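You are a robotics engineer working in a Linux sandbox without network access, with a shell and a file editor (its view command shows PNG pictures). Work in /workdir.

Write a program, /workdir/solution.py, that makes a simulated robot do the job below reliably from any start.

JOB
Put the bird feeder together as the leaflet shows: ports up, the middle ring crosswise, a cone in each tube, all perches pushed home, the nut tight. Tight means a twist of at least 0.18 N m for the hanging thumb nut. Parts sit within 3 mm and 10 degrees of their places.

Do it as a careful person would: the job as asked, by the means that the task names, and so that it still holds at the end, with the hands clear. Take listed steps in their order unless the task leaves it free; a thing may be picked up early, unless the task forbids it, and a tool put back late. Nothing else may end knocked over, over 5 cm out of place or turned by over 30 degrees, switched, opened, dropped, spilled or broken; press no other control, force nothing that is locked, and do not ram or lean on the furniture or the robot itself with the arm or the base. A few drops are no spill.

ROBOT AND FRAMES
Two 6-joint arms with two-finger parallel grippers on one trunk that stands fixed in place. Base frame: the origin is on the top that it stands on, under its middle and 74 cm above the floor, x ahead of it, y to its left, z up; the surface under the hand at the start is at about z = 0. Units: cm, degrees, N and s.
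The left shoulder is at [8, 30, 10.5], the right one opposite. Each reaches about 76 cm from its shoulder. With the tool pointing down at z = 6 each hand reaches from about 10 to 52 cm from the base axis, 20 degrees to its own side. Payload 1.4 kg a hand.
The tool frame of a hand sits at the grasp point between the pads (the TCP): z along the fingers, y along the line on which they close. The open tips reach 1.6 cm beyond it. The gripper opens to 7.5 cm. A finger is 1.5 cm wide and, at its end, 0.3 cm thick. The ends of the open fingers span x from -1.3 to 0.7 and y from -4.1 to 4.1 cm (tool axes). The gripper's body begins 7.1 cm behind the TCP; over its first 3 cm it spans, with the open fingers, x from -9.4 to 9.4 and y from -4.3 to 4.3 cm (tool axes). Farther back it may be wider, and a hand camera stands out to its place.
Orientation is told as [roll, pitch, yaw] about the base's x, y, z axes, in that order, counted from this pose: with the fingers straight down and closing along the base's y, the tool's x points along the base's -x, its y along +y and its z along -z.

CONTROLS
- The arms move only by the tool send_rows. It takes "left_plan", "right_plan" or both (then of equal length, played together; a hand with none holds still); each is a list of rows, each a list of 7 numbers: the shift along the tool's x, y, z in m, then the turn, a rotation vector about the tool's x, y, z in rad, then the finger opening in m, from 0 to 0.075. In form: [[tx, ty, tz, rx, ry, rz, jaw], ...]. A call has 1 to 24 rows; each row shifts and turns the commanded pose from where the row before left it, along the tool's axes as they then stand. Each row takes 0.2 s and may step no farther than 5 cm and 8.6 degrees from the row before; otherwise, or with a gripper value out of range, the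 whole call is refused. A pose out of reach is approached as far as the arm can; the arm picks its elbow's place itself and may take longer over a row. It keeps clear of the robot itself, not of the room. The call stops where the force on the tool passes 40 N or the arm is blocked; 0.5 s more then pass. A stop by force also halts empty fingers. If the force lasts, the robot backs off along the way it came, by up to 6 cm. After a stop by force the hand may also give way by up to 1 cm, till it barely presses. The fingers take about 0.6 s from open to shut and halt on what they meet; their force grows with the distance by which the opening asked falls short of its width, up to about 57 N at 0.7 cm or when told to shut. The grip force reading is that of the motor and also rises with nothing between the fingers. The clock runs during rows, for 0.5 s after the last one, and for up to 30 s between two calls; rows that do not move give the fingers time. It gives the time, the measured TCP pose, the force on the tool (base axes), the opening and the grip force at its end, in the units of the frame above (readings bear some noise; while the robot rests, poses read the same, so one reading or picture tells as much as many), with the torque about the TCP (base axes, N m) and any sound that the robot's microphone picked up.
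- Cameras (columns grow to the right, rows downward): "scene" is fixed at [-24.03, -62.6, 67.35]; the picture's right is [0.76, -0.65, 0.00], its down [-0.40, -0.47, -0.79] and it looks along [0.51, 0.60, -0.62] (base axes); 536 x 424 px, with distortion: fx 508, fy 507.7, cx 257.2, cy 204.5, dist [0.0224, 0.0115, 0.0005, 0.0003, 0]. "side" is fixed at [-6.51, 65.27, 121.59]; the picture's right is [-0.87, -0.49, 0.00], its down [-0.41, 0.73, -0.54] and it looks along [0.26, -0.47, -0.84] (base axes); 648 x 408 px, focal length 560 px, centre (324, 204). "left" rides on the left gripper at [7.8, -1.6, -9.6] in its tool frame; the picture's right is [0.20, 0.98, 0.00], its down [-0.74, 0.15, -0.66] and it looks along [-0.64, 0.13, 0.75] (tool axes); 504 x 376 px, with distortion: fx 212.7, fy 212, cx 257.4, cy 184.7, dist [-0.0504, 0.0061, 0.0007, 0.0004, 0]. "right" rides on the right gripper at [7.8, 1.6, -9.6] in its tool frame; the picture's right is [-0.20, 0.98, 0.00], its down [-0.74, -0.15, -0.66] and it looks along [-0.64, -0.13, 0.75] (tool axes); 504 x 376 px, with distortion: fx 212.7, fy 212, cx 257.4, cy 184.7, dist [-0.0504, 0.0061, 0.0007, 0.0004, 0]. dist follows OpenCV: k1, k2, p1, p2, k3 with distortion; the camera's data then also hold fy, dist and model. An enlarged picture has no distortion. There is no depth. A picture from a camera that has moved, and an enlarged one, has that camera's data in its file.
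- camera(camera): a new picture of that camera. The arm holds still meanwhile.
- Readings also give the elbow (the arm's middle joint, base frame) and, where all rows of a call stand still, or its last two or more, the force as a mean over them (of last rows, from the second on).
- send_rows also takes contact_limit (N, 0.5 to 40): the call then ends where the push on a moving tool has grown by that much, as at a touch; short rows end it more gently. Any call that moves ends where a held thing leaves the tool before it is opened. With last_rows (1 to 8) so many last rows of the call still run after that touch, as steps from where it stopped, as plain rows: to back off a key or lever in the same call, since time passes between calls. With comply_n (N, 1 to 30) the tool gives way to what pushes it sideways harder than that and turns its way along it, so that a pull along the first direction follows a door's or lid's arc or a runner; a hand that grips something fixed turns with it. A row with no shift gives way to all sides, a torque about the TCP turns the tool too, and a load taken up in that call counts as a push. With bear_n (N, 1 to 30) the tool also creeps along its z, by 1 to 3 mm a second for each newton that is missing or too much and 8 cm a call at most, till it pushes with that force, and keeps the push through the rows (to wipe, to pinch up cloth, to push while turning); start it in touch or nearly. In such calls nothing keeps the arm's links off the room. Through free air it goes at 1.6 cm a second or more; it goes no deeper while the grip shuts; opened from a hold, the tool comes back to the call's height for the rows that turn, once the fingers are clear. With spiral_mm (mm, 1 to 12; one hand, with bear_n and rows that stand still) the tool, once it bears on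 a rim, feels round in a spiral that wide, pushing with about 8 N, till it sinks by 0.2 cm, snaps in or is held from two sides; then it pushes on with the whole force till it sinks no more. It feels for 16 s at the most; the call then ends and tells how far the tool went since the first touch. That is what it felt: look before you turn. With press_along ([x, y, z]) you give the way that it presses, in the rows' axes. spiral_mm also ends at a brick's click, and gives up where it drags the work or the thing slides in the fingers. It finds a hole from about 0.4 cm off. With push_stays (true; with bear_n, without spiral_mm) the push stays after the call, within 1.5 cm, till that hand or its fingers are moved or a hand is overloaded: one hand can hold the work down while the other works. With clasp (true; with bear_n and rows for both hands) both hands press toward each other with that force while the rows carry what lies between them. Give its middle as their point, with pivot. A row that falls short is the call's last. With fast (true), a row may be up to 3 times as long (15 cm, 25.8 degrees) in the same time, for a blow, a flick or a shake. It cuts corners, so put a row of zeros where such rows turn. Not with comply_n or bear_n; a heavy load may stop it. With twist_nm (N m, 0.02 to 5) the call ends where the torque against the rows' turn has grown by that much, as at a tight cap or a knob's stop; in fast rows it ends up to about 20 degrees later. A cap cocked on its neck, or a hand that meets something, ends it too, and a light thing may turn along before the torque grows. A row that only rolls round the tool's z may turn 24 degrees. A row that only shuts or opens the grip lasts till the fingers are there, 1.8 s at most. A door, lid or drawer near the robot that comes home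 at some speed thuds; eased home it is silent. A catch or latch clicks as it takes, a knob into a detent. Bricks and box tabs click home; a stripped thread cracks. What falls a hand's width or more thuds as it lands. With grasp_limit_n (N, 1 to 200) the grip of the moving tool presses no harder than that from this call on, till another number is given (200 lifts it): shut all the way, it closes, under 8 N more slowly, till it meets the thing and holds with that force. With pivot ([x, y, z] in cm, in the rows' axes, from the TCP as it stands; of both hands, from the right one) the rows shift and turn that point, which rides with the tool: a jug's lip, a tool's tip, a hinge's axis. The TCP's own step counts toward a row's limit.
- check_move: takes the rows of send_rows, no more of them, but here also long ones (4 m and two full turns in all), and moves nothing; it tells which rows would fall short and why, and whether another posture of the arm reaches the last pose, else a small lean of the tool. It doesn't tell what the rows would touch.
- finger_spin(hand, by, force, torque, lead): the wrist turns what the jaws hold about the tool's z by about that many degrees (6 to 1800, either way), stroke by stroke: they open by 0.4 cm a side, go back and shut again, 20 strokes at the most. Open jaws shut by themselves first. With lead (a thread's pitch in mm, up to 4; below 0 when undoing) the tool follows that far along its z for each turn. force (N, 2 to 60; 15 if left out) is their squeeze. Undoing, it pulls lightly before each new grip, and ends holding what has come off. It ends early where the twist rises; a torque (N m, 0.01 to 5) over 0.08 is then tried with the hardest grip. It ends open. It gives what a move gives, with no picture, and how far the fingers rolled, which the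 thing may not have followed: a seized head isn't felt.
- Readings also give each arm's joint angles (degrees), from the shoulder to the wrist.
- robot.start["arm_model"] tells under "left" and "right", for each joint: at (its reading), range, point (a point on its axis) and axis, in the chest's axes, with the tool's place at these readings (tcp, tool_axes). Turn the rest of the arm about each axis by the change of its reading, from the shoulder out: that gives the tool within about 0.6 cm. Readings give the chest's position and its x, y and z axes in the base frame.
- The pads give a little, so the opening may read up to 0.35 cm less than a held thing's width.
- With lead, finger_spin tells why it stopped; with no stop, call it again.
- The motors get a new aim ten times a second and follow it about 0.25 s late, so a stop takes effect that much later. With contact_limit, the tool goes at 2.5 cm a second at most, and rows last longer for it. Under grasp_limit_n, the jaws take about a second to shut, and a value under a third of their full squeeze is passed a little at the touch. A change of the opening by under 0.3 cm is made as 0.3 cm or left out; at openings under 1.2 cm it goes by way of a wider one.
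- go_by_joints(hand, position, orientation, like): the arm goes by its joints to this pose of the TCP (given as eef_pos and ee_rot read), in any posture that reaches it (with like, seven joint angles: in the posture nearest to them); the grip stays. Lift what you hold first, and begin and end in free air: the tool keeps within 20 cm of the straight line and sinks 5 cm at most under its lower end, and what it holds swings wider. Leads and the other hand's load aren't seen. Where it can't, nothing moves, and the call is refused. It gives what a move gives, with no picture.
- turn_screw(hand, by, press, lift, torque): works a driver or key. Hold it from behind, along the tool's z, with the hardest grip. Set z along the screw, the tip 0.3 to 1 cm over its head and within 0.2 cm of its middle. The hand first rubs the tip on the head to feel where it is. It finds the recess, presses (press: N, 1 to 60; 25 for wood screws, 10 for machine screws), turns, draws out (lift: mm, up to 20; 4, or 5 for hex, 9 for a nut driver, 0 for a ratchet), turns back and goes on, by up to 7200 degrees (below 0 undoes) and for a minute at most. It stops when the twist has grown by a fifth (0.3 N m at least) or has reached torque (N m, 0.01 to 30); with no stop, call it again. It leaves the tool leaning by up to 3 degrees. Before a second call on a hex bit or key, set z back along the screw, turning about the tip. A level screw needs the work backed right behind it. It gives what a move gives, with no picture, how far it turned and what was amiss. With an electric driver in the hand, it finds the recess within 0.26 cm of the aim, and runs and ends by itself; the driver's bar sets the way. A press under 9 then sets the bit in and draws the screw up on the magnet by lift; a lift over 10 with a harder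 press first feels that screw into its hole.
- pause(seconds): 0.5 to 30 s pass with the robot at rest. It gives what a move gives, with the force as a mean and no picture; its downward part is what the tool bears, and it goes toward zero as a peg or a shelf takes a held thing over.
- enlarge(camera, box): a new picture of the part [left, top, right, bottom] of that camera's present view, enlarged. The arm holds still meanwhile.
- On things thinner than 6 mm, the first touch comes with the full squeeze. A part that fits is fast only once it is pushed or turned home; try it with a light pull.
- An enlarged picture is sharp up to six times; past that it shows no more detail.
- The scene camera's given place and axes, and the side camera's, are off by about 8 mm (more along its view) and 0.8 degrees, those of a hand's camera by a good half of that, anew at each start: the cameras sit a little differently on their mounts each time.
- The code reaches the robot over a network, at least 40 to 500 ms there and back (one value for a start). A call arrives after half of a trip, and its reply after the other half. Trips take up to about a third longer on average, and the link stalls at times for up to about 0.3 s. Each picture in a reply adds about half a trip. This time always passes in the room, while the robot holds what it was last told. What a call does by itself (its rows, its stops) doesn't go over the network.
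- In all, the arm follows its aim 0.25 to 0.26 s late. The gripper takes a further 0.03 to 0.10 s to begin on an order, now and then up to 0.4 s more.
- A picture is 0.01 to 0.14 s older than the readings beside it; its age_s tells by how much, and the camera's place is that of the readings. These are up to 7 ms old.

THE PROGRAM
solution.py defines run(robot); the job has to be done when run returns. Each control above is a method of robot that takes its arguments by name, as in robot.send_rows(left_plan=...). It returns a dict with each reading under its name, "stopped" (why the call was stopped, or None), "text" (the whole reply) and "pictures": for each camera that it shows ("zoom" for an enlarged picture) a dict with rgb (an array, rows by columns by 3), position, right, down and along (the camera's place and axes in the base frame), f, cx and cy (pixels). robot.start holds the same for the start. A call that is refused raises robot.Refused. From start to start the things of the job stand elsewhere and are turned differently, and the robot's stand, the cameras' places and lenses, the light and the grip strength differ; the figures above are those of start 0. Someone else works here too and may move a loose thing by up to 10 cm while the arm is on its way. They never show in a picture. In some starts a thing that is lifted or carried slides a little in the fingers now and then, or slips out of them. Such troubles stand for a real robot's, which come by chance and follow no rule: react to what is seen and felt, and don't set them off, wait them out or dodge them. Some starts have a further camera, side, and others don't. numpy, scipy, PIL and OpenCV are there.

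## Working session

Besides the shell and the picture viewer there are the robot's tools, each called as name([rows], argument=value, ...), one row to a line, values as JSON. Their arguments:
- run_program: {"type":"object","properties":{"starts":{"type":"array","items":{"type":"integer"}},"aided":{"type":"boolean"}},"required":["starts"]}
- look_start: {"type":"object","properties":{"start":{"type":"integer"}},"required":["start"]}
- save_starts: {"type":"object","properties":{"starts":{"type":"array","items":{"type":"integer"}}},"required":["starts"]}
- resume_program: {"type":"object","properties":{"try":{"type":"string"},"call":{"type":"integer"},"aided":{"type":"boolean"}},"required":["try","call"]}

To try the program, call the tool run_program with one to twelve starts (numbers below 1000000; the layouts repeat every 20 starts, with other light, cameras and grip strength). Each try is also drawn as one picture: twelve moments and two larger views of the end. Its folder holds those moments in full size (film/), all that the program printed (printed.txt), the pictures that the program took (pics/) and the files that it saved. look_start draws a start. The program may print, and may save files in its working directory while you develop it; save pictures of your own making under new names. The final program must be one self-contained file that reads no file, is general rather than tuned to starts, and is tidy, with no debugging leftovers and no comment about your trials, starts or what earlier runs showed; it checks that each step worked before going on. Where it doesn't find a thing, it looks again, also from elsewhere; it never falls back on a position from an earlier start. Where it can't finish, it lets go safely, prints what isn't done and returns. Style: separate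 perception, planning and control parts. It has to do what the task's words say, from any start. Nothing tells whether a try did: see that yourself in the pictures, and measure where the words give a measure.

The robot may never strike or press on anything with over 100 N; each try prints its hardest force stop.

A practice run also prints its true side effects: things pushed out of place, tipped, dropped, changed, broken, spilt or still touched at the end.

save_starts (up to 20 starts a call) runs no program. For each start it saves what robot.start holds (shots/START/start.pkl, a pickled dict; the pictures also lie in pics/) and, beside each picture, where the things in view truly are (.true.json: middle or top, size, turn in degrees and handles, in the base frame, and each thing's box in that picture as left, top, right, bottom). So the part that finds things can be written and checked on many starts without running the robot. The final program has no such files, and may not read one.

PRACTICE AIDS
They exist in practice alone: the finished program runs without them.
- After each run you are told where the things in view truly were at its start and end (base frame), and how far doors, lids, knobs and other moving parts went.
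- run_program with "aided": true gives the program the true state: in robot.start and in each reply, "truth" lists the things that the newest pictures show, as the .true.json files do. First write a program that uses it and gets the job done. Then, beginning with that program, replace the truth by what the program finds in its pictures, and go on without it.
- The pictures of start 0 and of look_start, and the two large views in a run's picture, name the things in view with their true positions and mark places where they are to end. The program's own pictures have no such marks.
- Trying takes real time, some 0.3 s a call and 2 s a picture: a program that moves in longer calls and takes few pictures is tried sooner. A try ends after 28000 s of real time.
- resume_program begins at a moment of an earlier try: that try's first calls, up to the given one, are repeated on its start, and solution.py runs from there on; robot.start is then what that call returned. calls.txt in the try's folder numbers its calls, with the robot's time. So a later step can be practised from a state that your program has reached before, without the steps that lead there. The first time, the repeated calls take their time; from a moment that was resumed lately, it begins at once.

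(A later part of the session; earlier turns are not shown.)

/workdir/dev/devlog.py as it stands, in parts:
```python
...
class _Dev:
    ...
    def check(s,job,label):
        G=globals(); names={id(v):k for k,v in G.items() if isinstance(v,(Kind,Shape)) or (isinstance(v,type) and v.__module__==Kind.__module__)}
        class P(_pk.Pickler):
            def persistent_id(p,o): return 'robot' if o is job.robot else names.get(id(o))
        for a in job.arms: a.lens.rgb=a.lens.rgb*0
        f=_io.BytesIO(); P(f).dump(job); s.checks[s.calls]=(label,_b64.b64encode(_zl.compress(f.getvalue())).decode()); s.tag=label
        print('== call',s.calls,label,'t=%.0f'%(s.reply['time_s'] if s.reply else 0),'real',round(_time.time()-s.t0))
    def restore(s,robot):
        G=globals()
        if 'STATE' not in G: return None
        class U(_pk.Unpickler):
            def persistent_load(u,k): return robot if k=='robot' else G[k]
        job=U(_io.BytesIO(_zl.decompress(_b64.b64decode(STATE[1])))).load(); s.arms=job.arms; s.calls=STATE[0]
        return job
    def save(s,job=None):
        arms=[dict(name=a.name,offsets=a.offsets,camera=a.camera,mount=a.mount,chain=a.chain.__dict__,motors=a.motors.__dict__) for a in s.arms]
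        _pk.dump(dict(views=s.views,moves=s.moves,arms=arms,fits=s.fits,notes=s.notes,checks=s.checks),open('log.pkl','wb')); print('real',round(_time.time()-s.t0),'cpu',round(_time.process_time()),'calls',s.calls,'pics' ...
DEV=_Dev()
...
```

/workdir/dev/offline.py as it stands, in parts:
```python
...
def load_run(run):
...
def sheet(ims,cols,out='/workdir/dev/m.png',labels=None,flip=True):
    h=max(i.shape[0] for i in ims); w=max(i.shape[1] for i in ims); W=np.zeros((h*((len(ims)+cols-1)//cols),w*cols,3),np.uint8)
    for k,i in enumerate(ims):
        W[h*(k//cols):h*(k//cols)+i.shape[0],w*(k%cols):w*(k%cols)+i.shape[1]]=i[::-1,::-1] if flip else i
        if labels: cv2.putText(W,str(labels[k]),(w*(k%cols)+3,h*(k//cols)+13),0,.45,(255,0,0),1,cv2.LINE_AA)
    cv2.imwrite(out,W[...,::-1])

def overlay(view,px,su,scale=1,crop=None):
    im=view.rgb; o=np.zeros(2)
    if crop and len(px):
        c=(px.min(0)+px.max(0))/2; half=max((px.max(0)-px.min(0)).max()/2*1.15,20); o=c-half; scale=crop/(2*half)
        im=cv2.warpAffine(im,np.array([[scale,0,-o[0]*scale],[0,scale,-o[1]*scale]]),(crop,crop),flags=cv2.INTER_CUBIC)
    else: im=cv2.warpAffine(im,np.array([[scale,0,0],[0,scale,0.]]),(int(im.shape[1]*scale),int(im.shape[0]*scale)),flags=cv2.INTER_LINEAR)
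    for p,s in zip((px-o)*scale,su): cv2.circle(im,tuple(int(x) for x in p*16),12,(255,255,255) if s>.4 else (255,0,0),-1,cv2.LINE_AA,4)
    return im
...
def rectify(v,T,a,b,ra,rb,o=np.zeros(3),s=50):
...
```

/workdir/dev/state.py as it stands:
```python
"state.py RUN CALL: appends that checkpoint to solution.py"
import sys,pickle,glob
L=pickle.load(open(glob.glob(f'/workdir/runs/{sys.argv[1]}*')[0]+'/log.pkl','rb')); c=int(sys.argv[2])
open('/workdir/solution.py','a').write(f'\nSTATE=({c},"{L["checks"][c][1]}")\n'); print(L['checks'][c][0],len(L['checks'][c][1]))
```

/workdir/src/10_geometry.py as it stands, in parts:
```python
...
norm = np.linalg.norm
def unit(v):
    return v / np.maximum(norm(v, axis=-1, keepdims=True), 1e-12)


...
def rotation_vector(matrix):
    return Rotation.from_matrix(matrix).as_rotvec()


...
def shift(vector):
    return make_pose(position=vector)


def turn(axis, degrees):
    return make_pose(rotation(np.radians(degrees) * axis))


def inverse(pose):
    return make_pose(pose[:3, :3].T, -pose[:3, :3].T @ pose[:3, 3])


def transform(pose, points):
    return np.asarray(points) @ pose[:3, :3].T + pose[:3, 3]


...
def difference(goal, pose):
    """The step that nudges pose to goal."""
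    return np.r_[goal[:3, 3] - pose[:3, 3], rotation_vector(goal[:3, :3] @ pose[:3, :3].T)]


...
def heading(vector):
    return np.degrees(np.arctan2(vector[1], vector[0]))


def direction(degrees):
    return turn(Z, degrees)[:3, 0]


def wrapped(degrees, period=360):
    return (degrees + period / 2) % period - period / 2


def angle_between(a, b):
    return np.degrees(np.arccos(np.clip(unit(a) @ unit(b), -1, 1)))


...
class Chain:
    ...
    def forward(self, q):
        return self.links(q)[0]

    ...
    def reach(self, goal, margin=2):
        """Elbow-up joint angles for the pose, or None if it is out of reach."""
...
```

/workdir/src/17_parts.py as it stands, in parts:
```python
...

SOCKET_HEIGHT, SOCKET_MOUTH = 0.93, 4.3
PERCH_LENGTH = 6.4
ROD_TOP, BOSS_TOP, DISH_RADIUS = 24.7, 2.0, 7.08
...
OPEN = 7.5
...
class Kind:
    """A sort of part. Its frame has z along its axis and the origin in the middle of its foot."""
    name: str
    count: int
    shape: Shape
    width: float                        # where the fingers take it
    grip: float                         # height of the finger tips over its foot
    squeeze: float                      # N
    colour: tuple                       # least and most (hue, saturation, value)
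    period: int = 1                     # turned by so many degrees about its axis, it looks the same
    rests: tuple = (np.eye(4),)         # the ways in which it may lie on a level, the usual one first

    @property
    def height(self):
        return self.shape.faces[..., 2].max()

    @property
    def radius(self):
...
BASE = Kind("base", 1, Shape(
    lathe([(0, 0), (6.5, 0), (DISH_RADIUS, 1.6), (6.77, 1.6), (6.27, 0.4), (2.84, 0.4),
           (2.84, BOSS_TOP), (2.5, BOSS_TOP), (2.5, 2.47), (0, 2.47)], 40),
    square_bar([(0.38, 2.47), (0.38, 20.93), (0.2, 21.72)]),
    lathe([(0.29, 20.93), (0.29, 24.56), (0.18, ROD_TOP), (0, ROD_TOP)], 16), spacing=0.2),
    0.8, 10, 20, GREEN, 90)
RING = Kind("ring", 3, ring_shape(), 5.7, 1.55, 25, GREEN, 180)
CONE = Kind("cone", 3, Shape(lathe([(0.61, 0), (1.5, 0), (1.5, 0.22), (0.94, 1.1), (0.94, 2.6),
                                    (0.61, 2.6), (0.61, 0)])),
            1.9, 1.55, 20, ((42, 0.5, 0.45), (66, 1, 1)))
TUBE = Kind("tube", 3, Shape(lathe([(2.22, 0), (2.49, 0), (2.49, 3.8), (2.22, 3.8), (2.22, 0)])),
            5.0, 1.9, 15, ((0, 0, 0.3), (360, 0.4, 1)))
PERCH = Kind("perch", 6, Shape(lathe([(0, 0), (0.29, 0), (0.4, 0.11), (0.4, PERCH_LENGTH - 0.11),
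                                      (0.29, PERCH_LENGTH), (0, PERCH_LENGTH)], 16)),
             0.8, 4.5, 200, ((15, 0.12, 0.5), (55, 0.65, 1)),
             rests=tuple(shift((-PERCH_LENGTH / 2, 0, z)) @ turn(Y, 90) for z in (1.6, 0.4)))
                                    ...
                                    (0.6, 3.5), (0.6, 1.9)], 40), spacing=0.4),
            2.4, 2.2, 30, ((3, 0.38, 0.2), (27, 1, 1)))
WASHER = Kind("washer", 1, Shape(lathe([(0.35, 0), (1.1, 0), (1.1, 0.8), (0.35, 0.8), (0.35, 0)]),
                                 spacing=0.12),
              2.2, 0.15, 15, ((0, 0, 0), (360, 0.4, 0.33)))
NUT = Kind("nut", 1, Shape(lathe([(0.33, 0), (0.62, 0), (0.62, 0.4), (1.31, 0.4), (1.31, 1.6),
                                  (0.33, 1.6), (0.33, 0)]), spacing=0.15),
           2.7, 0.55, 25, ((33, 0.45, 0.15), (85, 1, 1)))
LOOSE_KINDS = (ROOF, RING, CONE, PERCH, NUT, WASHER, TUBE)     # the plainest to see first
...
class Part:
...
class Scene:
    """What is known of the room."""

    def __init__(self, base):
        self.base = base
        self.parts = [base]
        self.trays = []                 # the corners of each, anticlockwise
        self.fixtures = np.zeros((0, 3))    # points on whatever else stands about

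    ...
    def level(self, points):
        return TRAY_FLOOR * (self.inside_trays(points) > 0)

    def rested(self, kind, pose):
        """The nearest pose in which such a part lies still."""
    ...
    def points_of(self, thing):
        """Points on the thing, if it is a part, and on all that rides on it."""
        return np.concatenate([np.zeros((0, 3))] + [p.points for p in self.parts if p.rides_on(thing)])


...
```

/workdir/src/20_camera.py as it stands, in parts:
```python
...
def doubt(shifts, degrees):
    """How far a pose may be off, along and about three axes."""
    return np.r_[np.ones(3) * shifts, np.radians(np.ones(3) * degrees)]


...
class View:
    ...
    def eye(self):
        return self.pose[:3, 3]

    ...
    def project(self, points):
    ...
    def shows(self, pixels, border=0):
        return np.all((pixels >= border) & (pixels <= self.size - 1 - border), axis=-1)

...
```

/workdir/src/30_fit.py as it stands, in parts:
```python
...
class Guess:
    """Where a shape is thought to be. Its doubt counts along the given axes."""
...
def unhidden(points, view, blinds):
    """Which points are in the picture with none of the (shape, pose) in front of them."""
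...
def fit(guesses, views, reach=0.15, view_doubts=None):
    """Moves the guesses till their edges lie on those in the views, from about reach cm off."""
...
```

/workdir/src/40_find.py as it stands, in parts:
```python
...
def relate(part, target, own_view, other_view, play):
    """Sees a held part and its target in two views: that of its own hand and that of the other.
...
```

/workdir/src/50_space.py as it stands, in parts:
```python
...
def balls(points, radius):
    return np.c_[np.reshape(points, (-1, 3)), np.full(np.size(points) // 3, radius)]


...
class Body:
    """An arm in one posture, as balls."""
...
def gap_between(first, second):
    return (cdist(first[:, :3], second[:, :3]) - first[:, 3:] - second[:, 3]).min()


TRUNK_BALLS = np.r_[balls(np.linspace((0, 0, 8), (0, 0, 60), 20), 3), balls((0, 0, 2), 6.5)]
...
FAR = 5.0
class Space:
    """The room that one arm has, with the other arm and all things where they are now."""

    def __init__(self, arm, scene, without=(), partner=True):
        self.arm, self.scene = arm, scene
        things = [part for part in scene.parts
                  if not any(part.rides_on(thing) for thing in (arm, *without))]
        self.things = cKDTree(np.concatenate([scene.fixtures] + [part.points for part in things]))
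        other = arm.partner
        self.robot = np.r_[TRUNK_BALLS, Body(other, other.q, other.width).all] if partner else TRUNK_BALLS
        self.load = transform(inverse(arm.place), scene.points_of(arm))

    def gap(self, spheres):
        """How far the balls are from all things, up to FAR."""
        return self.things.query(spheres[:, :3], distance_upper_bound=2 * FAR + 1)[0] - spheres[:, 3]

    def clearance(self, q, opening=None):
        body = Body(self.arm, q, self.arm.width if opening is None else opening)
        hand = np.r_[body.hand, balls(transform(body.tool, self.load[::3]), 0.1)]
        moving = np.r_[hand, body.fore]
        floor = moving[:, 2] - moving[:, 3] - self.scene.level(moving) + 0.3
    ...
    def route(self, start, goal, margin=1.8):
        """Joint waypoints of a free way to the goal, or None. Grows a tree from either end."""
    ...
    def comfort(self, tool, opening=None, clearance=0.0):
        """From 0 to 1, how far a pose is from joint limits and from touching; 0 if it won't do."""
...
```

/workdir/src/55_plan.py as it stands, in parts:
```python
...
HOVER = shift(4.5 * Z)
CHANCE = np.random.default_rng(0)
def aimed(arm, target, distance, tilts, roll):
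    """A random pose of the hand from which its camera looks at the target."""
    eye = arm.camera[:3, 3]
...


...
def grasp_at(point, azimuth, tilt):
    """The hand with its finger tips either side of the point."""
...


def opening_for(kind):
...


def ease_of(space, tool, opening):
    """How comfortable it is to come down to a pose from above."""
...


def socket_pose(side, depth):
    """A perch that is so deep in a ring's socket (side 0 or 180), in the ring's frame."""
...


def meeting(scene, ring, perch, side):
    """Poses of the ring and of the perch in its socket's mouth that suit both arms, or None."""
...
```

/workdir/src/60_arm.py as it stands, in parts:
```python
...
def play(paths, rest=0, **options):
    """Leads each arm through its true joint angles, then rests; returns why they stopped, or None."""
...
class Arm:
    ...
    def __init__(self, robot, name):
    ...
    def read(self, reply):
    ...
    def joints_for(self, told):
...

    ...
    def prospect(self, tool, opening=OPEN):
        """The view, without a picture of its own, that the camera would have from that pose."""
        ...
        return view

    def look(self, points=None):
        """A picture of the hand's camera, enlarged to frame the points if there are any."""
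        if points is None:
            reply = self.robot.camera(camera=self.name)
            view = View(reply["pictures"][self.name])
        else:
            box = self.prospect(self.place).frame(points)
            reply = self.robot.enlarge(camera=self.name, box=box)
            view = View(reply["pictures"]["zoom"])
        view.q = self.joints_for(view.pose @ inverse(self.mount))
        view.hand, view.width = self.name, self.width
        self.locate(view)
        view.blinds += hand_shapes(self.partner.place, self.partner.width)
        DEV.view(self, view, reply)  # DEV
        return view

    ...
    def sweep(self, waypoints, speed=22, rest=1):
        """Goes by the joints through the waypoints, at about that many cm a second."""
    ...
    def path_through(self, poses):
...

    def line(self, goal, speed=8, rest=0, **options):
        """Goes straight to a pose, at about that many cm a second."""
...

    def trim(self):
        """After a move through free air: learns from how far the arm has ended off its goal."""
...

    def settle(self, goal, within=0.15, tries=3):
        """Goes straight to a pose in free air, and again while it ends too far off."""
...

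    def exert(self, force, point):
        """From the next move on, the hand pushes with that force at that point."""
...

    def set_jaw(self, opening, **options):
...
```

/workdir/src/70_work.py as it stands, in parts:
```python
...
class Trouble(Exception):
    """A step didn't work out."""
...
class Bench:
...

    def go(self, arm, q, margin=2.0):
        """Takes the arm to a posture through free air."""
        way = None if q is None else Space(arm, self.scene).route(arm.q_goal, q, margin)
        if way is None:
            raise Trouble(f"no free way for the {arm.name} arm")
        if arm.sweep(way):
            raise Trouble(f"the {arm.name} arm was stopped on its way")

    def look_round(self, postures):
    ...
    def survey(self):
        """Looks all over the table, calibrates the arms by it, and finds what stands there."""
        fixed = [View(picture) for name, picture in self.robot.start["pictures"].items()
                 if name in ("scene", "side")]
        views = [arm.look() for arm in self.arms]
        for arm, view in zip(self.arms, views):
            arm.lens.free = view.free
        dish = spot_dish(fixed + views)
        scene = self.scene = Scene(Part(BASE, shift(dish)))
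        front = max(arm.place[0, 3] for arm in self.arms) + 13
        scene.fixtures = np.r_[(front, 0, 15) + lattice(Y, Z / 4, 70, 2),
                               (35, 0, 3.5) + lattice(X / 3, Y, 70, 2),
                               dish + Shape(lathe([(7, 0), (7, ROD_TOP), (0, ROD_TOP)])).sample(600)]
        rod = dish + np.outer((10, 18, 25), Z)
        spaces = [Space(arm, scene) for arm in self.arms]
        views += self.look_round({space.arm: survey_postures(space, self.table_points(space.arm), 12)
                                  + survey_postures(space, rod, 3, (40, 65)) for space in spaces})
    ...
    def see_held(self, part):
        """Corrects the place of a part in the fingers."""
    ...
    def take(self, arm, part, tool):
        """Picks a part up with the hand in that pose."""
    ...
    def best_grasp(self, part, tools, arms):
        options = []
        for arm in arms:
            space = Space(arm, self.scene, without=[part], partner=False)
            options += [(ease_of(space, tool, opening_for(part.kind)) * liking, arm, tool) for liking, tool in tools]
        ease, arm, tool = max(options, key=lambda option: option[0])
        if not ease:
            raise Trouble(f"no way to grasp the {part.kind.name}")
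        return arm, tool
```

```bash
cd /workdir/dev; head -26 ../runs/015_start0/printed.txt | grep -v relate; cat > t18.py <<'E'
from offline import *
L=load_run('015'); ims=[]; lab=[]
for k,r in enumerate(L['fits']):
    if k in(3,9,12,17,20):
        for i,vp,px,su in r['views']:
            v=L['views'][i]; v.pose=vp; c=v.project(transform(r['poses'][0],[0,0,2.5]));  near=norm(px-c,axis=1)<(150 if v.h=='right' else 70)
            ims.append(overlay(v,px[near],su[near],crop=330)); lab.append(k)
sheet(ims,4,labels=lab)
for m in L['moves'][-19:]:
    T=m['d']['truth']; P=[t for t in T if 'perch' in t['name'] and t['middle'][2]>5]; R=[t for t in T if 'ring' in t['name'] and t['middle'][2]>5]
    if P and R: print(round(7.5-np.sqrt(norm(np.array(P[0]['middle'])-R[0]['middle'])**2-.57**2),2),m['d']['right_gripper_force'],m['d']['right_gripper_width'],end=' | ')
print(P,R)
E
python3 t18.py
```

```text
   rel [-0.2  -0.14  0.94] [ 0.75 -0.22]
   rel [-0.08  0.04  1.04] [ 0.69 -0.28]
   rel [ 0.09 -0.13  0.93] [-0.56  0.18]
F 0 depth -0.00 force -0.8 -7.8 L [-0.09  0.09 -0.05  0.13 -0.14  0.05] R [ 0.11 -0.01  0.13  0.09 -0.17 -0.14]
   rel [0.07 0.24 0.  ] [-0.38 -0.01]
F 1 depth 0.06 force -1.4 3.7 L [-0.15  0.07 -0.01  0.14 -0.01  0.03] R [-0.02  0.07  0.15  0.08 -0.18  0.16]
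   rel [ 0.05  0.19 -0.02] [-0.29  0.1 ]
F 2 depth 0.23 force -3.0 1.1 L [-0.04  0.04  0.02 -0.01 -0.14  0.03] R [-0.01  0.08  0.16  0.11  0.05  0.04]
   rel [ 0.04  0.2  -0.11] [ 0.38 -0.46]
F 3 depth 0.33 force -4.2 4.8 L [-0.04  0.08  0.12 -0.01 -0.14  0.13] R [ 0.02  0.04  0.24  0.25 -0.27  0.11]
   rel [ 0.03  0.22 -0.11] [-0.03 -0.24]
F 4 depth 0.43 force -4.4 -0.5 L [-0.22  0.09 -0.01  0.5   0.05  0.18] R [-0.12  0.09  0.07  0.05 -0.25  0.15]
   rel [ 0.02  0.21 -0.19] [-0.34  0.49]
F 6 depth 0.62 force -6.9 -3.9 L [-0.11  0.07  0.03  0.34 -0.22  0.21] R [-0.11  0.08  0.1   0.23 -0.12  0.09]
   rel [ 0.02  0.2  -0.26] [-0.42 -0.13]
F 8 depth 0.88 force -6.6 2.7 L [-0.08  0.09  0.05  0.41 -0.15  0.01] R [-0.18  0.11  0.12  0.17 -0.05 -0.03]Traceback (most recent call last):
  File "/workdir/dev/t18.py", line 10, in <module>
    T=m['d']['truth']; P=[t for t in T if 'perch' in t['name'] and t['middle'][2]>5]; R=[t for t in T if 'ring' in t['name'] and t['middle'][2]>5]
                                                                   ~^^^^^^^^^^
KeyError: 'middle'
```

View /workdir/dev/m.png

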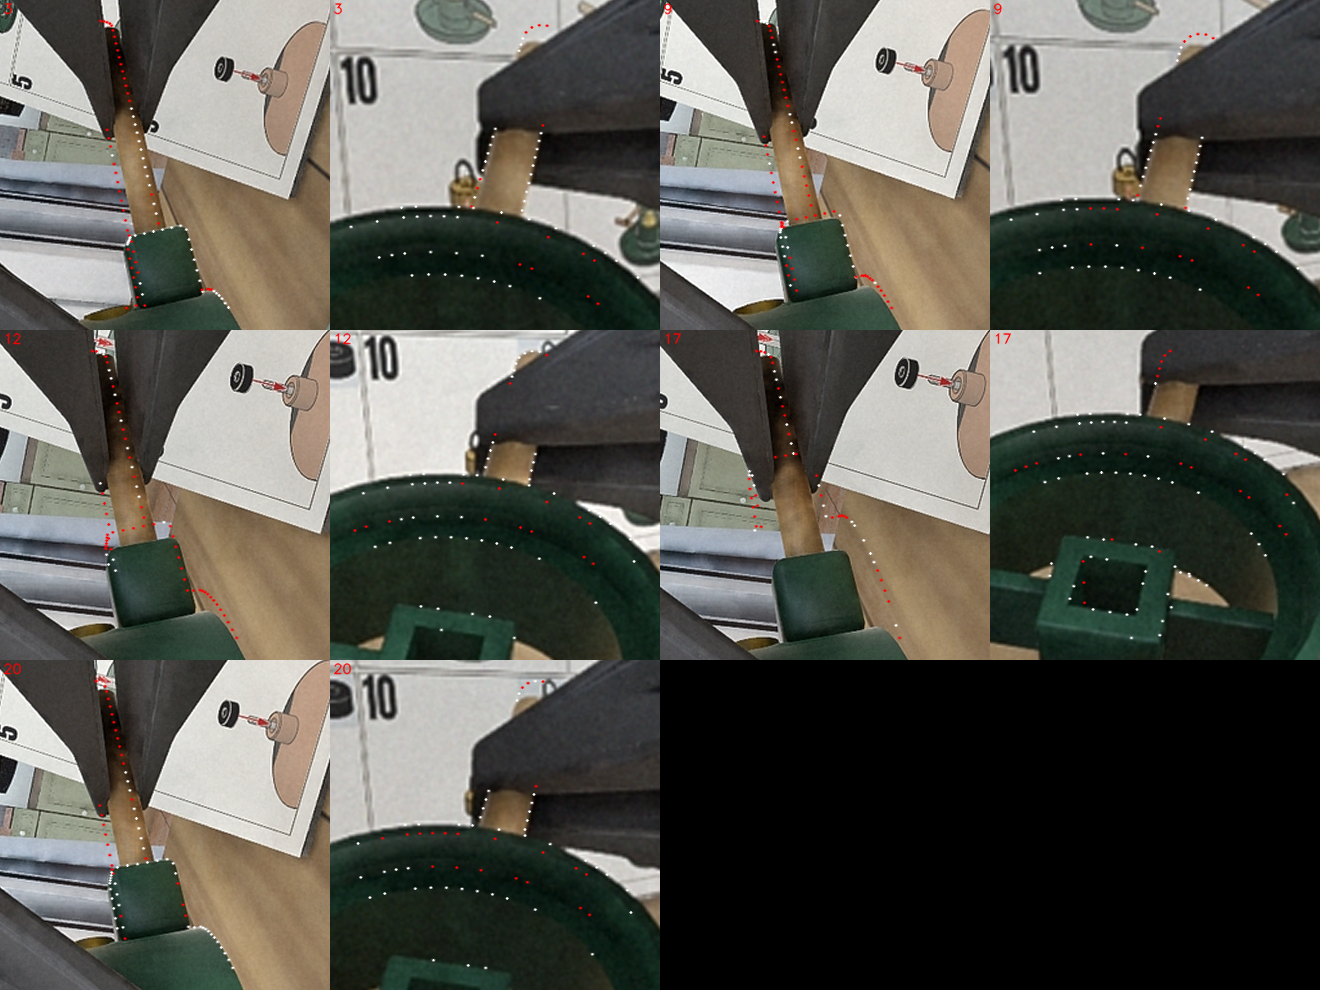

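```bash
cd /workdir/dev; cat > t20.py <<'E'
from offline import *
L=load_run('013'); ims=[]
for v in L['views'][-12:]:
    a=L['arms'][v.h]; print(v.call,v.h,difference(v.pose@inverse(a.camera),v.hands[0][0])/doubt(1,1),v.focal,v.centre)
    if v.h=='right' and v.call>80 and len(ims)<3:
        v.pose=a.camera; ims.append(rectify(v,np.eye(4),X,Y,(-4,5),(-2,2),np.array([0,0,1.]),50))
sheet(ims,3,flip=False)
L=load_run('015'); print(L['moves'][-1]['d']['truth'][:2])
E
python3 t20.py
```

```text
68 left [-0.03  0.07  0.06 -0.04 -0.01 -0.04] [355.8 355.8] [254.3 322.9]
73 left [-0.01  0.02  0.05 -0.02 -0.01 -0.13] [380.6 380.6] [246.6 257.6]
76 right [-0.04  0.18 -0.03 -0.    0.12 -0.03] [533. 533.] [251.4 341.7]
81 right [-0.1   0.23  0.01 -0.06  0.05 -0.02] [544.8 544.8] [263.4 283.8]
86 right [-0.07 -0.11 -0.06 -0.01 -0.08  0.07] [325. 325.] [308.7 305.2]
87 left [-0.03 -0.02  0.06 -0.03  0.02 -0.04] [353.7 353.7] [246.1 209.7]
91 right [-0.06 -0.13 -0.09 -0.04 -0.05 -0.  ] [325.3 325.3] [303.7 305.1]
92 left [-0.03 -0.02  0.06 -0.03  0.02 -0.05] [352.5 352.5] [246.1 208.7]
96 right [-0.07 -0.11 -0.09 -0.05 -0.07  0.05] [324.5 324.5] [318.  305.2]
97 left [-0.03 -0.02  0.06 -0.03  0.03 -0.06] [352.4 352.4] [247.  208.7]
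101 right [-0.07 -0.13 -0.1  -0.04 -0.04  0.03] [324.3 324.3] [318.9 305.2]
102 left [-0.03 -0.03  0.06 -0.04  0.04 -0.06] [354.3 354.3] [247.  209.6]
[{'name': 'bird feeder base', 'centre': [31.0, -3.0, 12.4], 'size': [14.2, 14.2, 24.7], 'yaw': -90.0, 'tilt': 0, 'foot_top_z': [0.0, 24.7]}, {'name': 'port ring', 'centre': [44.1, 35.0, 1.9], 'size': [8.6, 5.7, 3.0], 'yaw': -90.0, 'tilt': 0, 'foot_top_z': [0.4, 3.4]}]
```

View /workdir/dev/m.png

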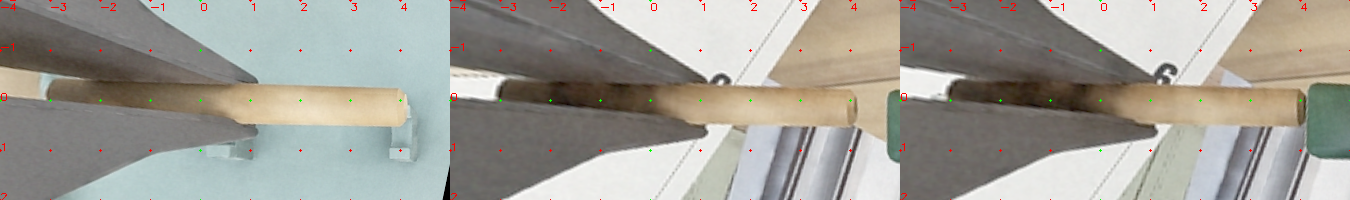

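```bash
cd /workdir/dev; cat > t21.py <<'E'
from offline import *
np.set_printoptions(precision=3)
for run in('013','012_start1','012_start10','012_start13'):
  L=load_run(run)
  for h,a in L['arms'].items():
    A=[];B=[];rot=[];calls=[]
    for v in L['views']:
        M=[m for m in L['moves'] if m['h']==h and m['call']<v.call]
        if v.h!=h or not M: continue
        told=M[-1]['told']; cam=a.motors.forward(v.q)@a.mount
        A.append(np.c_[told[:3,:3],np.eye(3)]); B.append(cam[:3,3]-told[:3,3]); rot.append(np.degrees(rotation_vector((inverse(told@a.mount)@cam)[:3,:3])))
    A=np.concatenate(A);B=np.concatenate(B); x=np.linalg.lstsq(A,B,rcond=None)[0]; r=(A@x-B).reshape(-1,3)
    print(run,h,'mount0',a.mount[:3,3],'fit',x[:3],'bias',x[3:],'res',r.std(0),'rot',np.mean(rot,0),np.std(rot,0))
    if run=='013' and h=='right': print(r.round(2).tolist())
E
python3 t21.py
```

```text
013 left mount0 [ 7.896 -1.609 -9.52 ] fit [ 7.819 -1.619 -9.634] bias [-0.045 -0.009 -0.068] res [0.016 0.019 0.012] rot [ 0.028 -0.033  0.001] [0.04  0.033 0.035]
013 right mount0 [ 7.946  1.7   -9.556] fit [ 7.82   1.616 -9.66 ] bias [-0.123  0.059 -0.075] res [0.015 0.016 0.015] rot [ 0.037  0.029 -0.006] [0.042 0.034 0.037]
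[[0.01, -0.0, 0.01], [0.01, -0.02, -0.0], [0.01, -0.02, -0.0], [0.02, -0.01, 0.01], [-0.01, -0.0, -0.0], [-0.02, 0.03, -0.0], [0.01, 0.0, -0.01], [0.0, -0.01, 0.01], [0.01, 0.01, -0.01], [-0.0, -0.02, -0.0], [-0.0, 0.0, -0.04], [0.0, -0.0, -0.0], [-0.01, -0.03, -0.01], [0.01, 0.01, 0.02], [-0.03, -0.0, 0.02], [-0.03, 0.03, 0.01], [0.03, -0.02, -0.03], [-0.0, 0.0, -0.01], [-0.01, 0.01, 0.02], [-0.01, 0.0, 0.01], [-0.0, 0.02, 0.02]]
012_start1 left mount0 [ 7.842 -1.656 -9.541] fit [ 7.829 -1.614 -9.639] bias [-0.02  -0.04  -0.089] res [0.015 0.015 0.013] rot [-0.006  0.046 -0.025] [0.056 0.067 0.034]
012_start1 right mount0 [ 7.949  1.559 -9.547] fit [ 7.857  1.626 -9.61 ] bias [-0.112 -0.096 -0.052] res [0.016 0.012 0.013] rot [-0.068  0.065  0.034] [0.029 0.029 0.037]
012_start10 left mount0 [ 7.845 -1.573 -9.562] fit [ 7.822 -1.632 -9.619] bias [-0.027  0.046 -0.065] res [0.013 0.011 0.021] rot [-0.044  0.01  -0.1  ] [0.041 0.048 0.082]
012_start10 right mount0 [ 7.879  1.779 -9.581] fit [ 7.815  1.642 -9.665] bias [-0.004  0.146 -0.09 ] res [0.019 0.015 0.013] rot [ 0.007  0.017 -0.014] [0.041 0.045 0.037]
012_start13 left mount0 [ 7.803 -1.563 -9.574] fit [ 7.818 -1.625 -9.641] bias [ 0.023  0.033 -0.072] res [0.012 0.013 0.012] rot [0.045 0.03  0.003] [0.028 0.026 0.021]
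012_start13 right mount0 [ 7.737  1.635 -9.579] fit [ 7.826  1.616 -9.661] bias [ 0.125  0.062 -0.074] res [0.01  0.013 0.015] rot [ 0.022 -0.044  0.014] [0.034 0.038 0.027]
```

```bash
cd /workdir/dev; cat > t18.py <<'E'
from offline import *
L=load_run('015')
for m in L['moves'][-19:]:
    T=m['d']['truth']; P=[t for t in T if 'perch' in t['name'] and t['centre'][2]>5]; R=[t for t in T if 'ring' in t['name'] and t['centre'][2]>5]
    if P and R: print(round(7.5-np.sqrt(norm(np.array(P[0]['centre'])-R[0]['centre'])**2-.57**2),2),m['d']['right_gripper_force'],m['d']['left_gripper_width'],end=' | ')
print(P,R)
E
python3 t18.py; grep -m3 -i "camera\|enlarge" ../runs/013_start0/calls.txt; head -c 1200 ../runs/003_start0/printed.txt
```

```text
0.19 56.6 5.62 | 0.17 57.2 5.62 | 0.19 57.2 5.62 | 0.26 57.2 5.62 | 0.33 56.7 5.62 | 0.34 57.5 5.62 | 0.42 57.3 5.62 | 0.63 57.2 5.62 | 0.77 56.7 5.62 | 1.29 57.5 5.62 | 1.45 56.8 5.62 | 1.45 57.0 5.62 | 1.52 57.3 5.62 | 1.45 56.8 5.62 | 1.38 57.1 5.62 | 1.45 57.2 5.62 | 1.46 57.3 5.62 | 1.45 57.7 5.62 | 1.5 56.6 5.62 | [{'name': 'wooden perch', 'centre': [46.1, 8.1, 11.9], 'size': [6.4, 0.8, 0.8], 'yaw': 137.0, 'tilt': 67, 'foot_top_z': [10.5, 13.2]}] [{'name': 'port ring', 'centre': [41.8, 12.2, 10.9], 'size': [8.6, 5.7, 3.0], 'yaw': 137.0, 'tilt': 18, 'foot_top_z': [7.9, 13.9]}]
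1 0.1 s camera
2 0.2 s camera
4 5.6 s camera
0 [28.1  8.  28. ] [ 0.05 -0.09  0.07] [-0.29  0.14  0.24] [44.8, -10.0, 0.0, 83.2, 66.6, 89.8, 0.2] [-1.0, -0.3, 0.5]
0 [28.2  8.  28. ] [-0.   -0.03  0.04] [-0.29  0.14  0.34] [44.6, -10.0, 0.0, 83.3, 66.6, 89.7, 0.2] [-0.8, -0.6, 0.8]
0 [28.3  8.  28. ] [-0.02  0.07 -0.03] [-0.09  0.23  0.41] [44.4, -9.9, 0.0, 83.4, 66.6, 89.7, 0.0] [-1.0, -0.4, 1.1]
0 [28.4  8.  28. ] [-0.08  0.09 -0.13] [-0.02  0.3   0.51] [44.3, -9.9, 0.0, 83.6, 66.5, 89.7, 0.0] [-0.4, -1.3, 1.8]
0 [28.5  8.  28. ] [-0.    0.16 -0.16] [0.05 0.38 0.51] [44.0, -9.7, 0.0, 83.5, 66.6, 89.5, -0.3] [-3.9, 1.0, -4.8]
0 [28.6  8.  28. ] [-0.04  0.14 -0.18] [0.05 0.38 0.51] [43.9, -9.6, 0.0, 83.5, 66.5, 89.4, -0.4] [-1.2, -0.5, -0.6]
0 [28.7  8.  28. ] [-0.04  0.14 -0.14] [0.1  0.32 0.57] [43.7, -9.5, 0.0, 83.2, 66.5, 89.4, -0.5] [-2.2, 0.9, -3.5]
0 [28.8  8.  28. ] [-0.06  0.1  -0.2 ] [0.1  0.32 0.57] [43.6, -9.3, 0.0, 83.3, 66.4, 89.3, -0.6] [-2.0, 0.5, -1.4]
0 [28.9  8.  28. ] [-0.07  0.11 -0.17] [0.1  0.32 0.47] [43.5, -9.2, 0.0, 83.1, 66.4, 89.2, -0.7] [-2.0, 0.3, -3.3]
0 [29.  8. 28.] [-0.13  0.15 -0.15] [0.1  0.32 0.47] [43.3, -9.2, 0.0, 83.1, 66.4, 89.1, -0.8] [-1.8, 0.6, -2.6]
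0 [29.1  8.  28. ] [-0.16  0.17 
```

```bash
cd /workdir
python3 - <<'E'
s=open('src/60_arm.py').read()
s=s.replace('''        view.q = self.joints_for(view.pose @ inverse(self.mount))
        view.hand, view.width = self.name, self.width
''','''        if self.name + "_eef_pos" in reply:
            self.read(reply)
        elif not DEV.calls: print(reply.keys())  # DEV
        view.q, view.hand, view.width = self.q_told, self.name, self.width
''')
open('src/60_arm.py','w').write(s)
s=open('src/17_parts.py').read()
s=s.replace("SOCKET_HEIGHT, SOCKET_MOUTH = 0.93, 4.3","SOCKET_HEIGHT, SOCKET_MOUTH, SOCKET_DEPTH = 0.93, 4.3, 1.45")
open('src/17_parts.py','w').write(s)
s=open('src/50_space.py').read()
s=s.replace('''    def __init__(self, arm, scene, without=(), partner=True):
''','''    def __init__(self, arm, scene, without=(), partner=None):
''')
s=s.replace('''        self.robot = np.r_[TRUNK_BALLS, Body(other, other.q, other.width).all] if partner else TRUNK_BALLS
        self.load = transform(inverse(arm.place), scene.points_of(arm))
''','''        self.robot = np.concatenate([TRUNK_BALLS] + [Body(other, q, other.width).all
                                                     for q in ([other.q] if partner is None else partner)])
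        held = [part for part in scene.parts if part.carrier is arm and part not in without]
        self.load = transform(inverse(arm.place), scene.points_of(arm if held else scene))
''')
s=s.replace('''"""The room that one arm has, with the other arm and all things where they are now."""''','''"""The room that one arm has among the things, and beside the other arm in the given postures."""''')
open('src/50_space.py','w').write(s)
s=open('src/55_plan.py').read()
s=s.replace("partner=False","partner=[]")
s+='''

def lookout(space, points, distance, liking=lambda eye: 1, blinds=()):
    """A posture from which the camera sees all the points, the present one if that will do."""
    arm, options = space.arm, []
    for attempt in range(8000):
        tool = aimed(arm, CHANCE.choice(points), distance, (0, 80), 25) if attempt else arm.goal
        tool = tool @ turn(Z, CHANCE.uniform(-40, 40) * bool(attempt))
        view = arm.prospect(tool)
        merit = liking(view.eye)
        if (merit > 0.2 and view.shows(view.project(points), 15).all() and arm.chain.reach(tool) is not None
                and unhidden(points, view, [*view.blinds, *blinds]).all()):
            merit *= min(0.6, space.comfort(tool, OPEN, 2.5)) * (1 if attempt else 1.5)
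            options += [(merit, arm.chain.reach(tool))] * (merit > 0)
        if len(options) > 25:
            break
    print("   lookout", arm.name, attempt, len(options), options and max(option[0] for option in options))  # DEV
    return max(options, key=lambda option: option[0])[1] if options else None


def top_grasps(part):
    """(liking, pose of the hand) for taking a part from above."""
    axis = part.place[:3, 2]
    if part.kind is PERCH:
        return [(1 - abs(tilt + 12) / 100, grasp_at(part.middle + end * axis - 0.6 * Z, heading(end * axis), tilt))
                for end in (0.5, -0.5) for tilt in (0, -10, -20)]
    foot, yaw = part.place[:3, 3], heading(part.place[:3, 0])
    if part.kind is RING:
        return [(1 - (abs(tilt) + abs(aside)) / 100, grasp_at(foot + 0.5 * Z, yaw + side + aside, tilt))
                for side in (0, 180) for aside in (0, 15, -15, 30, -30) for tilt in (0, 10, -10, 20)]
    return [(1 - abs(tilt) / 150, grasp_at(foot + part.kind.grip * Z, azimuth, tilt))
            for azimuth in range(0, 360, 15) for tilt in (0, 15, 30)]


def threading_ways(scene, part, seat, yaws):
    """(ease, arm, grasp, yaw of the part) for bringing a part down the rod to that height."""
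    kind, ways = part.kind, []
    for arm in scene.arms:
        space = Space(arm, scene, without=[part, scene.base], partner=[])
        for tilt, azimuth in itertools.product(kind.tilts, range(-120, 121, 6)):
            spots = [scene.base.place[:3, 3] + (height + kind.grip) * Z
                     for height in np.linspace(seat, ROD_TOP + 2.5, 4)]
            ease = min(space.comfort(grasp_at(spot, azimuth, tilt), OPEN, 0.6) for spot in spots)
            for yaw in yaws or [azimuth]:
                aside = wrapped(azimuth - yaw, 180)
                if ease and abs(aside) < 58:
                    grasp = grasp_at(kind.grip * Z, aside, tilt)
                    ways.append((ease * (1 - abs(aside) / 400), arm, grasp, azimuth - aside))
    return sorted(ways, key=lambda way: -way[0])


def same_grasps(kind, place, grasp):
    """The poses of the hand that give this grasp of a part, which looks the same from some sides."""
    return [place @ turn(Z, angle) @ grasp for angle in range(0, 360, max(kind.period, 10))]


def staging_place(scene, part, taker, grasp):
    """Where a held part can be set down so that an arm can take it up with that grasp, or None."""
    giver, opening = part.carrier, opening_for(part.kind)
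    spaces = [Space(arm, scene, without=[part], partner=[]) for arm in (giver, taker)]
    outline = transform(inverse(part.place), scene.points_of(part))[::5]
    corners, options = np.concatenate(scene.trays), []
    for attempt in range(20000):
        if len(options) > 25 - attempt / 800:
            break
        spot = np.r_[CHANCE.uniform(corners.min(0) - 3, corners.max(0) + 3), 0]
        spot[2] = scene.level(spot[None])[0]
        azimuth = heading(spot - taker.chain.points[0]) + CHANCE.uniform(-60, 60)
        place = shift(spot) @ turn(Z, azimuth - heading(grasp[:3, 2]))
        room = min(FAR, spaces[0].gap(balls(transform(place, outline), 0)).min())
        ease = room > 1.5 and ease_of(spaces[1], place @ grasp, opening)
        if ease:
            turned = [place @ turn(Z, angle) for angle in range(0, 360, max(part.kind.period, 60))]
            options += [max(((ease * room * ease_of(spaces[0], way @ inverse(part.pose), opening), way)
                             for way in turned), key=lambda option: option[0])]
            options = [option for option in options if option[0]]
    print("   staging", attempt, len(options), options and max(option[0] for option in options))  # DEV
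    return max(options, key=lambda option: option[0])[1] if options else None
'''
open('src/55_plan.py','w').write(s)
s=open('src/17_parts.py').read()
s=s.replace('''    period: int = 1 ''','''    tilts: tuple = (56,)                # of the hand that brings it down the rod
    period: int = 1 ''')
s=s.replace("GREEN, 90)","GREEN, period=90)").replace("GREEN, 180)","GREEN, period=180)")
s=s.replace("((3, 0.38, 0.2), (27, 1, 1)))","((3, 0.38, 0.2), (27, 1, 1)), (30, 40, 50))").replace("(360, 0.4, 0.33)))","(360, 0.4, 0.33)), (30, 38, 45))").replace("(85, 1, 1)))","(85, 1, 1)), (30, 38, 45))")
s=s.replace("    def __init__(self, base):\n        self.base = base","    def __init__(self, arms, base):\n        self.arms, self.base = arms, base")
open('src/17_parts.py','w').write(s)
s=open('src/70_work.py').read()
s=s.replace("partner=False","partner=[]").replace("Scene(Part(","Scene(self.arms, Part(")
s=s.replace('''        way = None if q is None else Space(arm, self.scene).route(arm.q_goal, q, margin)
        if way is None:
            raise Trouble(f"no free way for the {arm.name} arm")
        if arm.sweep(way):
            raise Trouble(f"the {arm.name} arm was stopped on its way")
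''','''        other = arm.partner
        if q is None:
            raise Trouble(f"no fitting posture for the {arm.name} arm")
        if gap_between(Body(arm, q, OPEN).all, Body(other, other.q, other.width).all) < 1:
            self.go(other, other.home)
        way = Space(arm, self.scene).route(arm.q_goal, q, margin)
        if way is None:
            raise Trouble(f"no free way for the {arm.name} arm")
        if arm.sweep(way):
            raise Trouble(f"the {arm.name} arm was stopped on its way")
        arm.trim()
''').replace("def go(self, arm, q, margin=2.0)","def go(self, arm, q, margin=2.5)")
s+='''
    def let_go(self, part, way_out):
        """Opens the fingers and takes the hand off by that shift."""
        arm = part.carrier
        part.pose, part.carrier = part.place, None
        arm.set_jaw(opening_for(part.kind))
        arm.line(way_out @ arm.goal)
        arm.jaw = OPEN

    def put(self, part, place):
        """Sets a held part down."""
        arm = part.carrier
        self.go(arm, arm.chain.reach(HOVER @ place @ inverse(part.pose)))
        self.see_held(part)
        arm.line(place @ inverse(part.pose), 5)
        self.let_go(part, HOVER)
        part.pose = place

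    def square_up(self):
        """Finds the base's place, and how its square rod is turned, from several sides."""
        base, views = self.scene.base, []
        marks = transform(base.place, np.outer((0, 12, ROD_TOP), Z))
        for arm in self.arms:
            for aside in (-20, 15):
                wanted = direction(heading(arm.chain.points[0] - marks[0]) + aside)
                q = lookout(Space(arm, self.scene), marks, (24, 32),
                            lambda eye: 1 - angle_between((eye - marks[0]) * (1, 1, 0), wanted) / 60)
                if q is not None:
                    self.go(arm, q)
                    views += [arm.look(base.points), arm.look(transform(base.place, np.outer((15, 25), Z)))]
        guess = Guess(BASE.shape, base.place, doubt([0.5, 0.5, 0.1], [0.3, 0.3, 0.1]))
        fit([guess], views, 0.3)
        guesses = [Guess(BASE.shape, guess.pose @ turn(Z, yaw), doubt(0.1, [0.3, 0.3, 8])) for yaw in range(-45, 45, 15)]
        for guess in guesses:
            fit([guess], views[1::2], 0.12)
        print("   yaw", [(round(heading(g.pose[:3, 0])), round(float(g.support), 2)) for g in guesses])  # DEV
        base.pose = self.scene.rested(BASE, max(guesses, key=lambda guess: guess.support).pose)
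'''
open('src/70_work.py','w').write(s)
E
cat > src/80_job.py <<'E'


# ======================================================================================
# The job
# ======================================================================================

FLEX = 0.055                            # cm for each N by which two arms bend beyond their readings


class Assembly(Bench):
    """Builds the feeder in the order of the leaflet."""

    def loose(self, kind):
        return [part for part in self.scene.parts if part.kind is kind and not isinstance(part.carrier, Part)]

    def fetch(self, kind, arms):
        """Takes a part of that kind from above."""
        options = []
        for part in self.loose(kind):
            for arm in arms:
                space = Space(arm, self.scene, without=[part], partner=[])
                options += [(ease_of(space, tool, opening_for(kind)) * liking, arm, part, tool)
                            for liking, tool in top_grasps(part)]
        ease, arm, part, tool = max(options, key=lambda option: option[0])
        if not ease:
            raise Trouble(f"no way to grasp the {kind.name}")
        self.take(arm, part, tool)
        return part

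    def sight_socket(self, perch, ring, mouth):
        """The socket's mouth and the perch, as the perch's arm has to reckon them."""
        own = perch.carrier.look(np.r_[perch.points, [ring.middle]])
        other = ring.carrier.look(np.r_[perch.points, ring.points])
        seen_perch, seen_ring = relate(perch, ring, own, other, 2)
        perch.pose = inverse(perch.carrier.place) @ seen_perch.pose
        e = inverse(seen_ring.pose @ mouth) @ perch.place; print("   rel", e[:3, 3], np.degrees(e[:2, 2]))  # DEV
        return seen_ring.pose @ mouth

    def fit_perch(self, ring, side):
        holder, pusher = ring.carrier, ring.carrier.partner
        perch = self.fetch(PERCH, [pusher])
        if perch.pose[0, 2] > 0:
            perch.pose = perch.pose @ shift(PERCH_LENGTH * Z) @ turn(X, 180)
        place, mouth = meeting(self.scene, ring, perch, side)
        holder.set_jaw(0, grasp_limit_n=200)
        self.go(holder, holder.chain.reach(place @ inverse(ring.pose)))
        self.go(pusher, pusher.chain.reach(place @ mouth @ shift(3 * Z) @ inverse(perch.pose)))
        socket = ring.place @ mouth
        for _ in range(8):
            pusher.settle(socket @ shift(0.8 * Z) @ inverse(perch.pose))
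            socket = self.sight_socket(perch, ring, mouth)
            pusher.settle(socket @ shift(0.3 * Z) @ inverse(perch.pose), 0.1)
            pusher.line(socket @ shift(-0.5 * Z) @ inverse(perch.pose), 2)
            tip = (inverse(self.sight_socket(perch, ring, mouth)) @ perch.place)[:3, 3]
            if norm(tip[:2]) < 0.1 and tip[2] < -0.05:
                break
        else:
            raise Trouble("a perch didn't find its socket")
        inward, point = -socket[:3, 2], socket[:3, 3]
        for most in (20, 25, 30):
            for force, depth in ((0.3 * most, 0.6), (0.55 * most, 1), (0.8 * most, 1.4), (most, 1.5),
                                 (0.5 * most, 1.5), (0, 1.5)):
                tool = socket @ shift(-(depth + FLEX * force) * Z) @ inverse(perch.pose)
                pusher.exert(force * inward, point)
                holder.exert(-force * inward, point)
                play({pusher: pusher.path_through([tool]), holder: [holder.q_goal]}, 1)
            if (inverse(self.sight_socket(perch, ring, mouth)) @ perch.place)[2, 3] < 0.12 - SOCKET_DEPTH:
                break
        self.let_go(perch, shift(-3 * pusher.place[:3, 2]))
        perch.pose, perch.carrier = socket_pose(side, SOCKET_DEPTH), ring

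    def regrasp(self, part, ways):
        """Gets the part into a hand in one of the ways that suit the rod; returns its yaw there."""
        if part.carrier is None:
            spaces = {arm: Space(arm, self.scene, without=[part], partner=[]) for arm in self.arms}
            options, tried = [], []
            for ease, arm, grasp, yaw in ways:
                if not any(arm is other and np.allclose(grasp, same) for other, same in tried):
                    tried.append((arm, grasp))
                    options += [(ease * ease_of(spaces[arm], tool, opening_for(part.kind)), arm, tool, grasp, yaw)
                                for tool in same_grasps(part.kind, part.place, grasp)]
            ease, arm, tool, grasp, yaw = max(options, key=lambda option: option[0])
            if ease:
                part.pose = tool @ inverse(grasp)
                self.take(arm, part, tool)
                return yaw
            arm, tool = self.best_grasp(part, top_grasps(part), self.arms)
            self.take(arm, part, tool)
        for ease, arm, grasp, yaw in ways[::8]:
            place = staging_place(self.scene, part, arm, grasp)
            if place is not None:
                self.put(part, place)
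                return self.regrasp(part, ways)
        raise Trouble(f"no room to set the {part.kind.name} down")

    def sight_rod(self, part, target, spot):
        """The target's pose, as the arm that holds the part has to reckon it."""
        arm = part.carrier
        points = np.r_[part.points, [spot, spot - 4 * Z]]
        seen_part, seen_target = relate(part, target, arm.look(points), arm.partner.look(points), 0.3)
        part.pose = inverse(arm.place) @ seen_part.pose
        e = inverse(seen_target.pose) @ part.place; print("   rel", e[:3, 3], np.degrees(e[:2, 2]))  # DEV
        return seen_target.pose

    def thread(self, part, seat, yaw):
        """Brings the held part over the rod's tip and down to that height."""
        arm, watcher, base = part.carrier, part.carrier.partner, self.scene.base

        def holding(foot, height):
            return shift(foot + height * Z) @ turn(Z, yaw) @ inverse(part.pose)

        foot = base.place[:3, 3]
        tools = [holding(foot, height) for height in np.linspace(seat, ROD_TOP + 2.5, 5)]
        space = Space(watcher, self.scene, partner=[arm.chain.reach(tool) for tool in tools])
        across = tools[0][:3, 1]
        self.go(watcher, lookout(space, foot + np.outer((seat, ROD_TOP + 3), Z), (20, 30), lambda eye: (
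            abs(unit(eye - foot - ROD_TOP * Z) @ across) ** 2 * (eye[2] < ROD_TOP + 2))))
        DEV.check(self, "watching")  # DEV
        self.go(arm, arm.chain.reach(holding(foot, ROD_TOP + 2.5)))
        self.see_held(part)
        for height in (0.9, 0.3, -0.6):
            arm.settle(holding(foot, ROD_TOP + height))
            foot = transform(self.sight_rod(part, base, foot + ROD_TOP * Z), ROD_TOP * Z) - ROD_TOP * Z
        arm.line(holding(foot, ROD_TOP - 6), 3, contact_limit=12)
        arm.line(holding(foot, seat + 1.2), 6)
        self.sight_rod(part, base, foot + seat * Z)
        arm.line(holding(foot, seat), 2, contact_limit=12)
        self.sight_rod(part, base, foot + seat * Z)
        self.let_go(part, shift(-6 * arm.place[:3, 2]))
        part.pose, part.carrier = shift(seat * Z) @ turn(Z, yaw - heading(base.place[:3, 0])), base
        watcher.look(part.points)
        print("   TRUE", [(t["name"], t["centre"], t["yaw"], t["tilt"], t["foot_top_z"]) for t in DEV.truth or [] if norm(t["centre"][:2] - foot[:2]) < 3])  # DEV

    def mount(self, part, seat, yaws=()):
        ways = threading_ways(self.scene, part, seat, yaws)
        print("   ways", len(ways), ways[0][0], ways[0][1].name, ways[0][3])  # DEV
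        yaw = self.regrasp(part, ways)
        self.thread(part, seat, yaw)
E
cat > dev/e12.py <<'E'
def run(robot):
    try: main(robot)
    except Exception: _tb.print_exc(file=__import__('sys').stdout)
    DEV.save()
def main(robot):
    b=DEV.restore(robot)
    if b is None: b=Assembly(robot); b.step=0
    def ring(): b.ring=b.fetch(RING,b.arms)
    steps=[b.survey,b.square_up]
    for k in range(2):
        steps+=[ring,lambda:b.fit_perch(b.ring,0),lambda:b.fit_perch(b.ring,180),lambda k=k:b.mount(b.ring,2+5.6*k,[heading(b.scene.base.place[:3,0])+90*k]),
           lambda k=k:b.mount(b.loose(CONE)[0],4.4+5.6*k),lambda k=k:b.mount(b.loose(TUBE)[0],4.4+5.6*k)]
    while b.step<len(steps)-2:
        steps[b.step](); b.step+=1; DEV.check(b,'step%d'%b.step)
E
dev/build.sh dev/e12.py
```

```text
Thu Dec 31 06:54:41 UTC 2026
```

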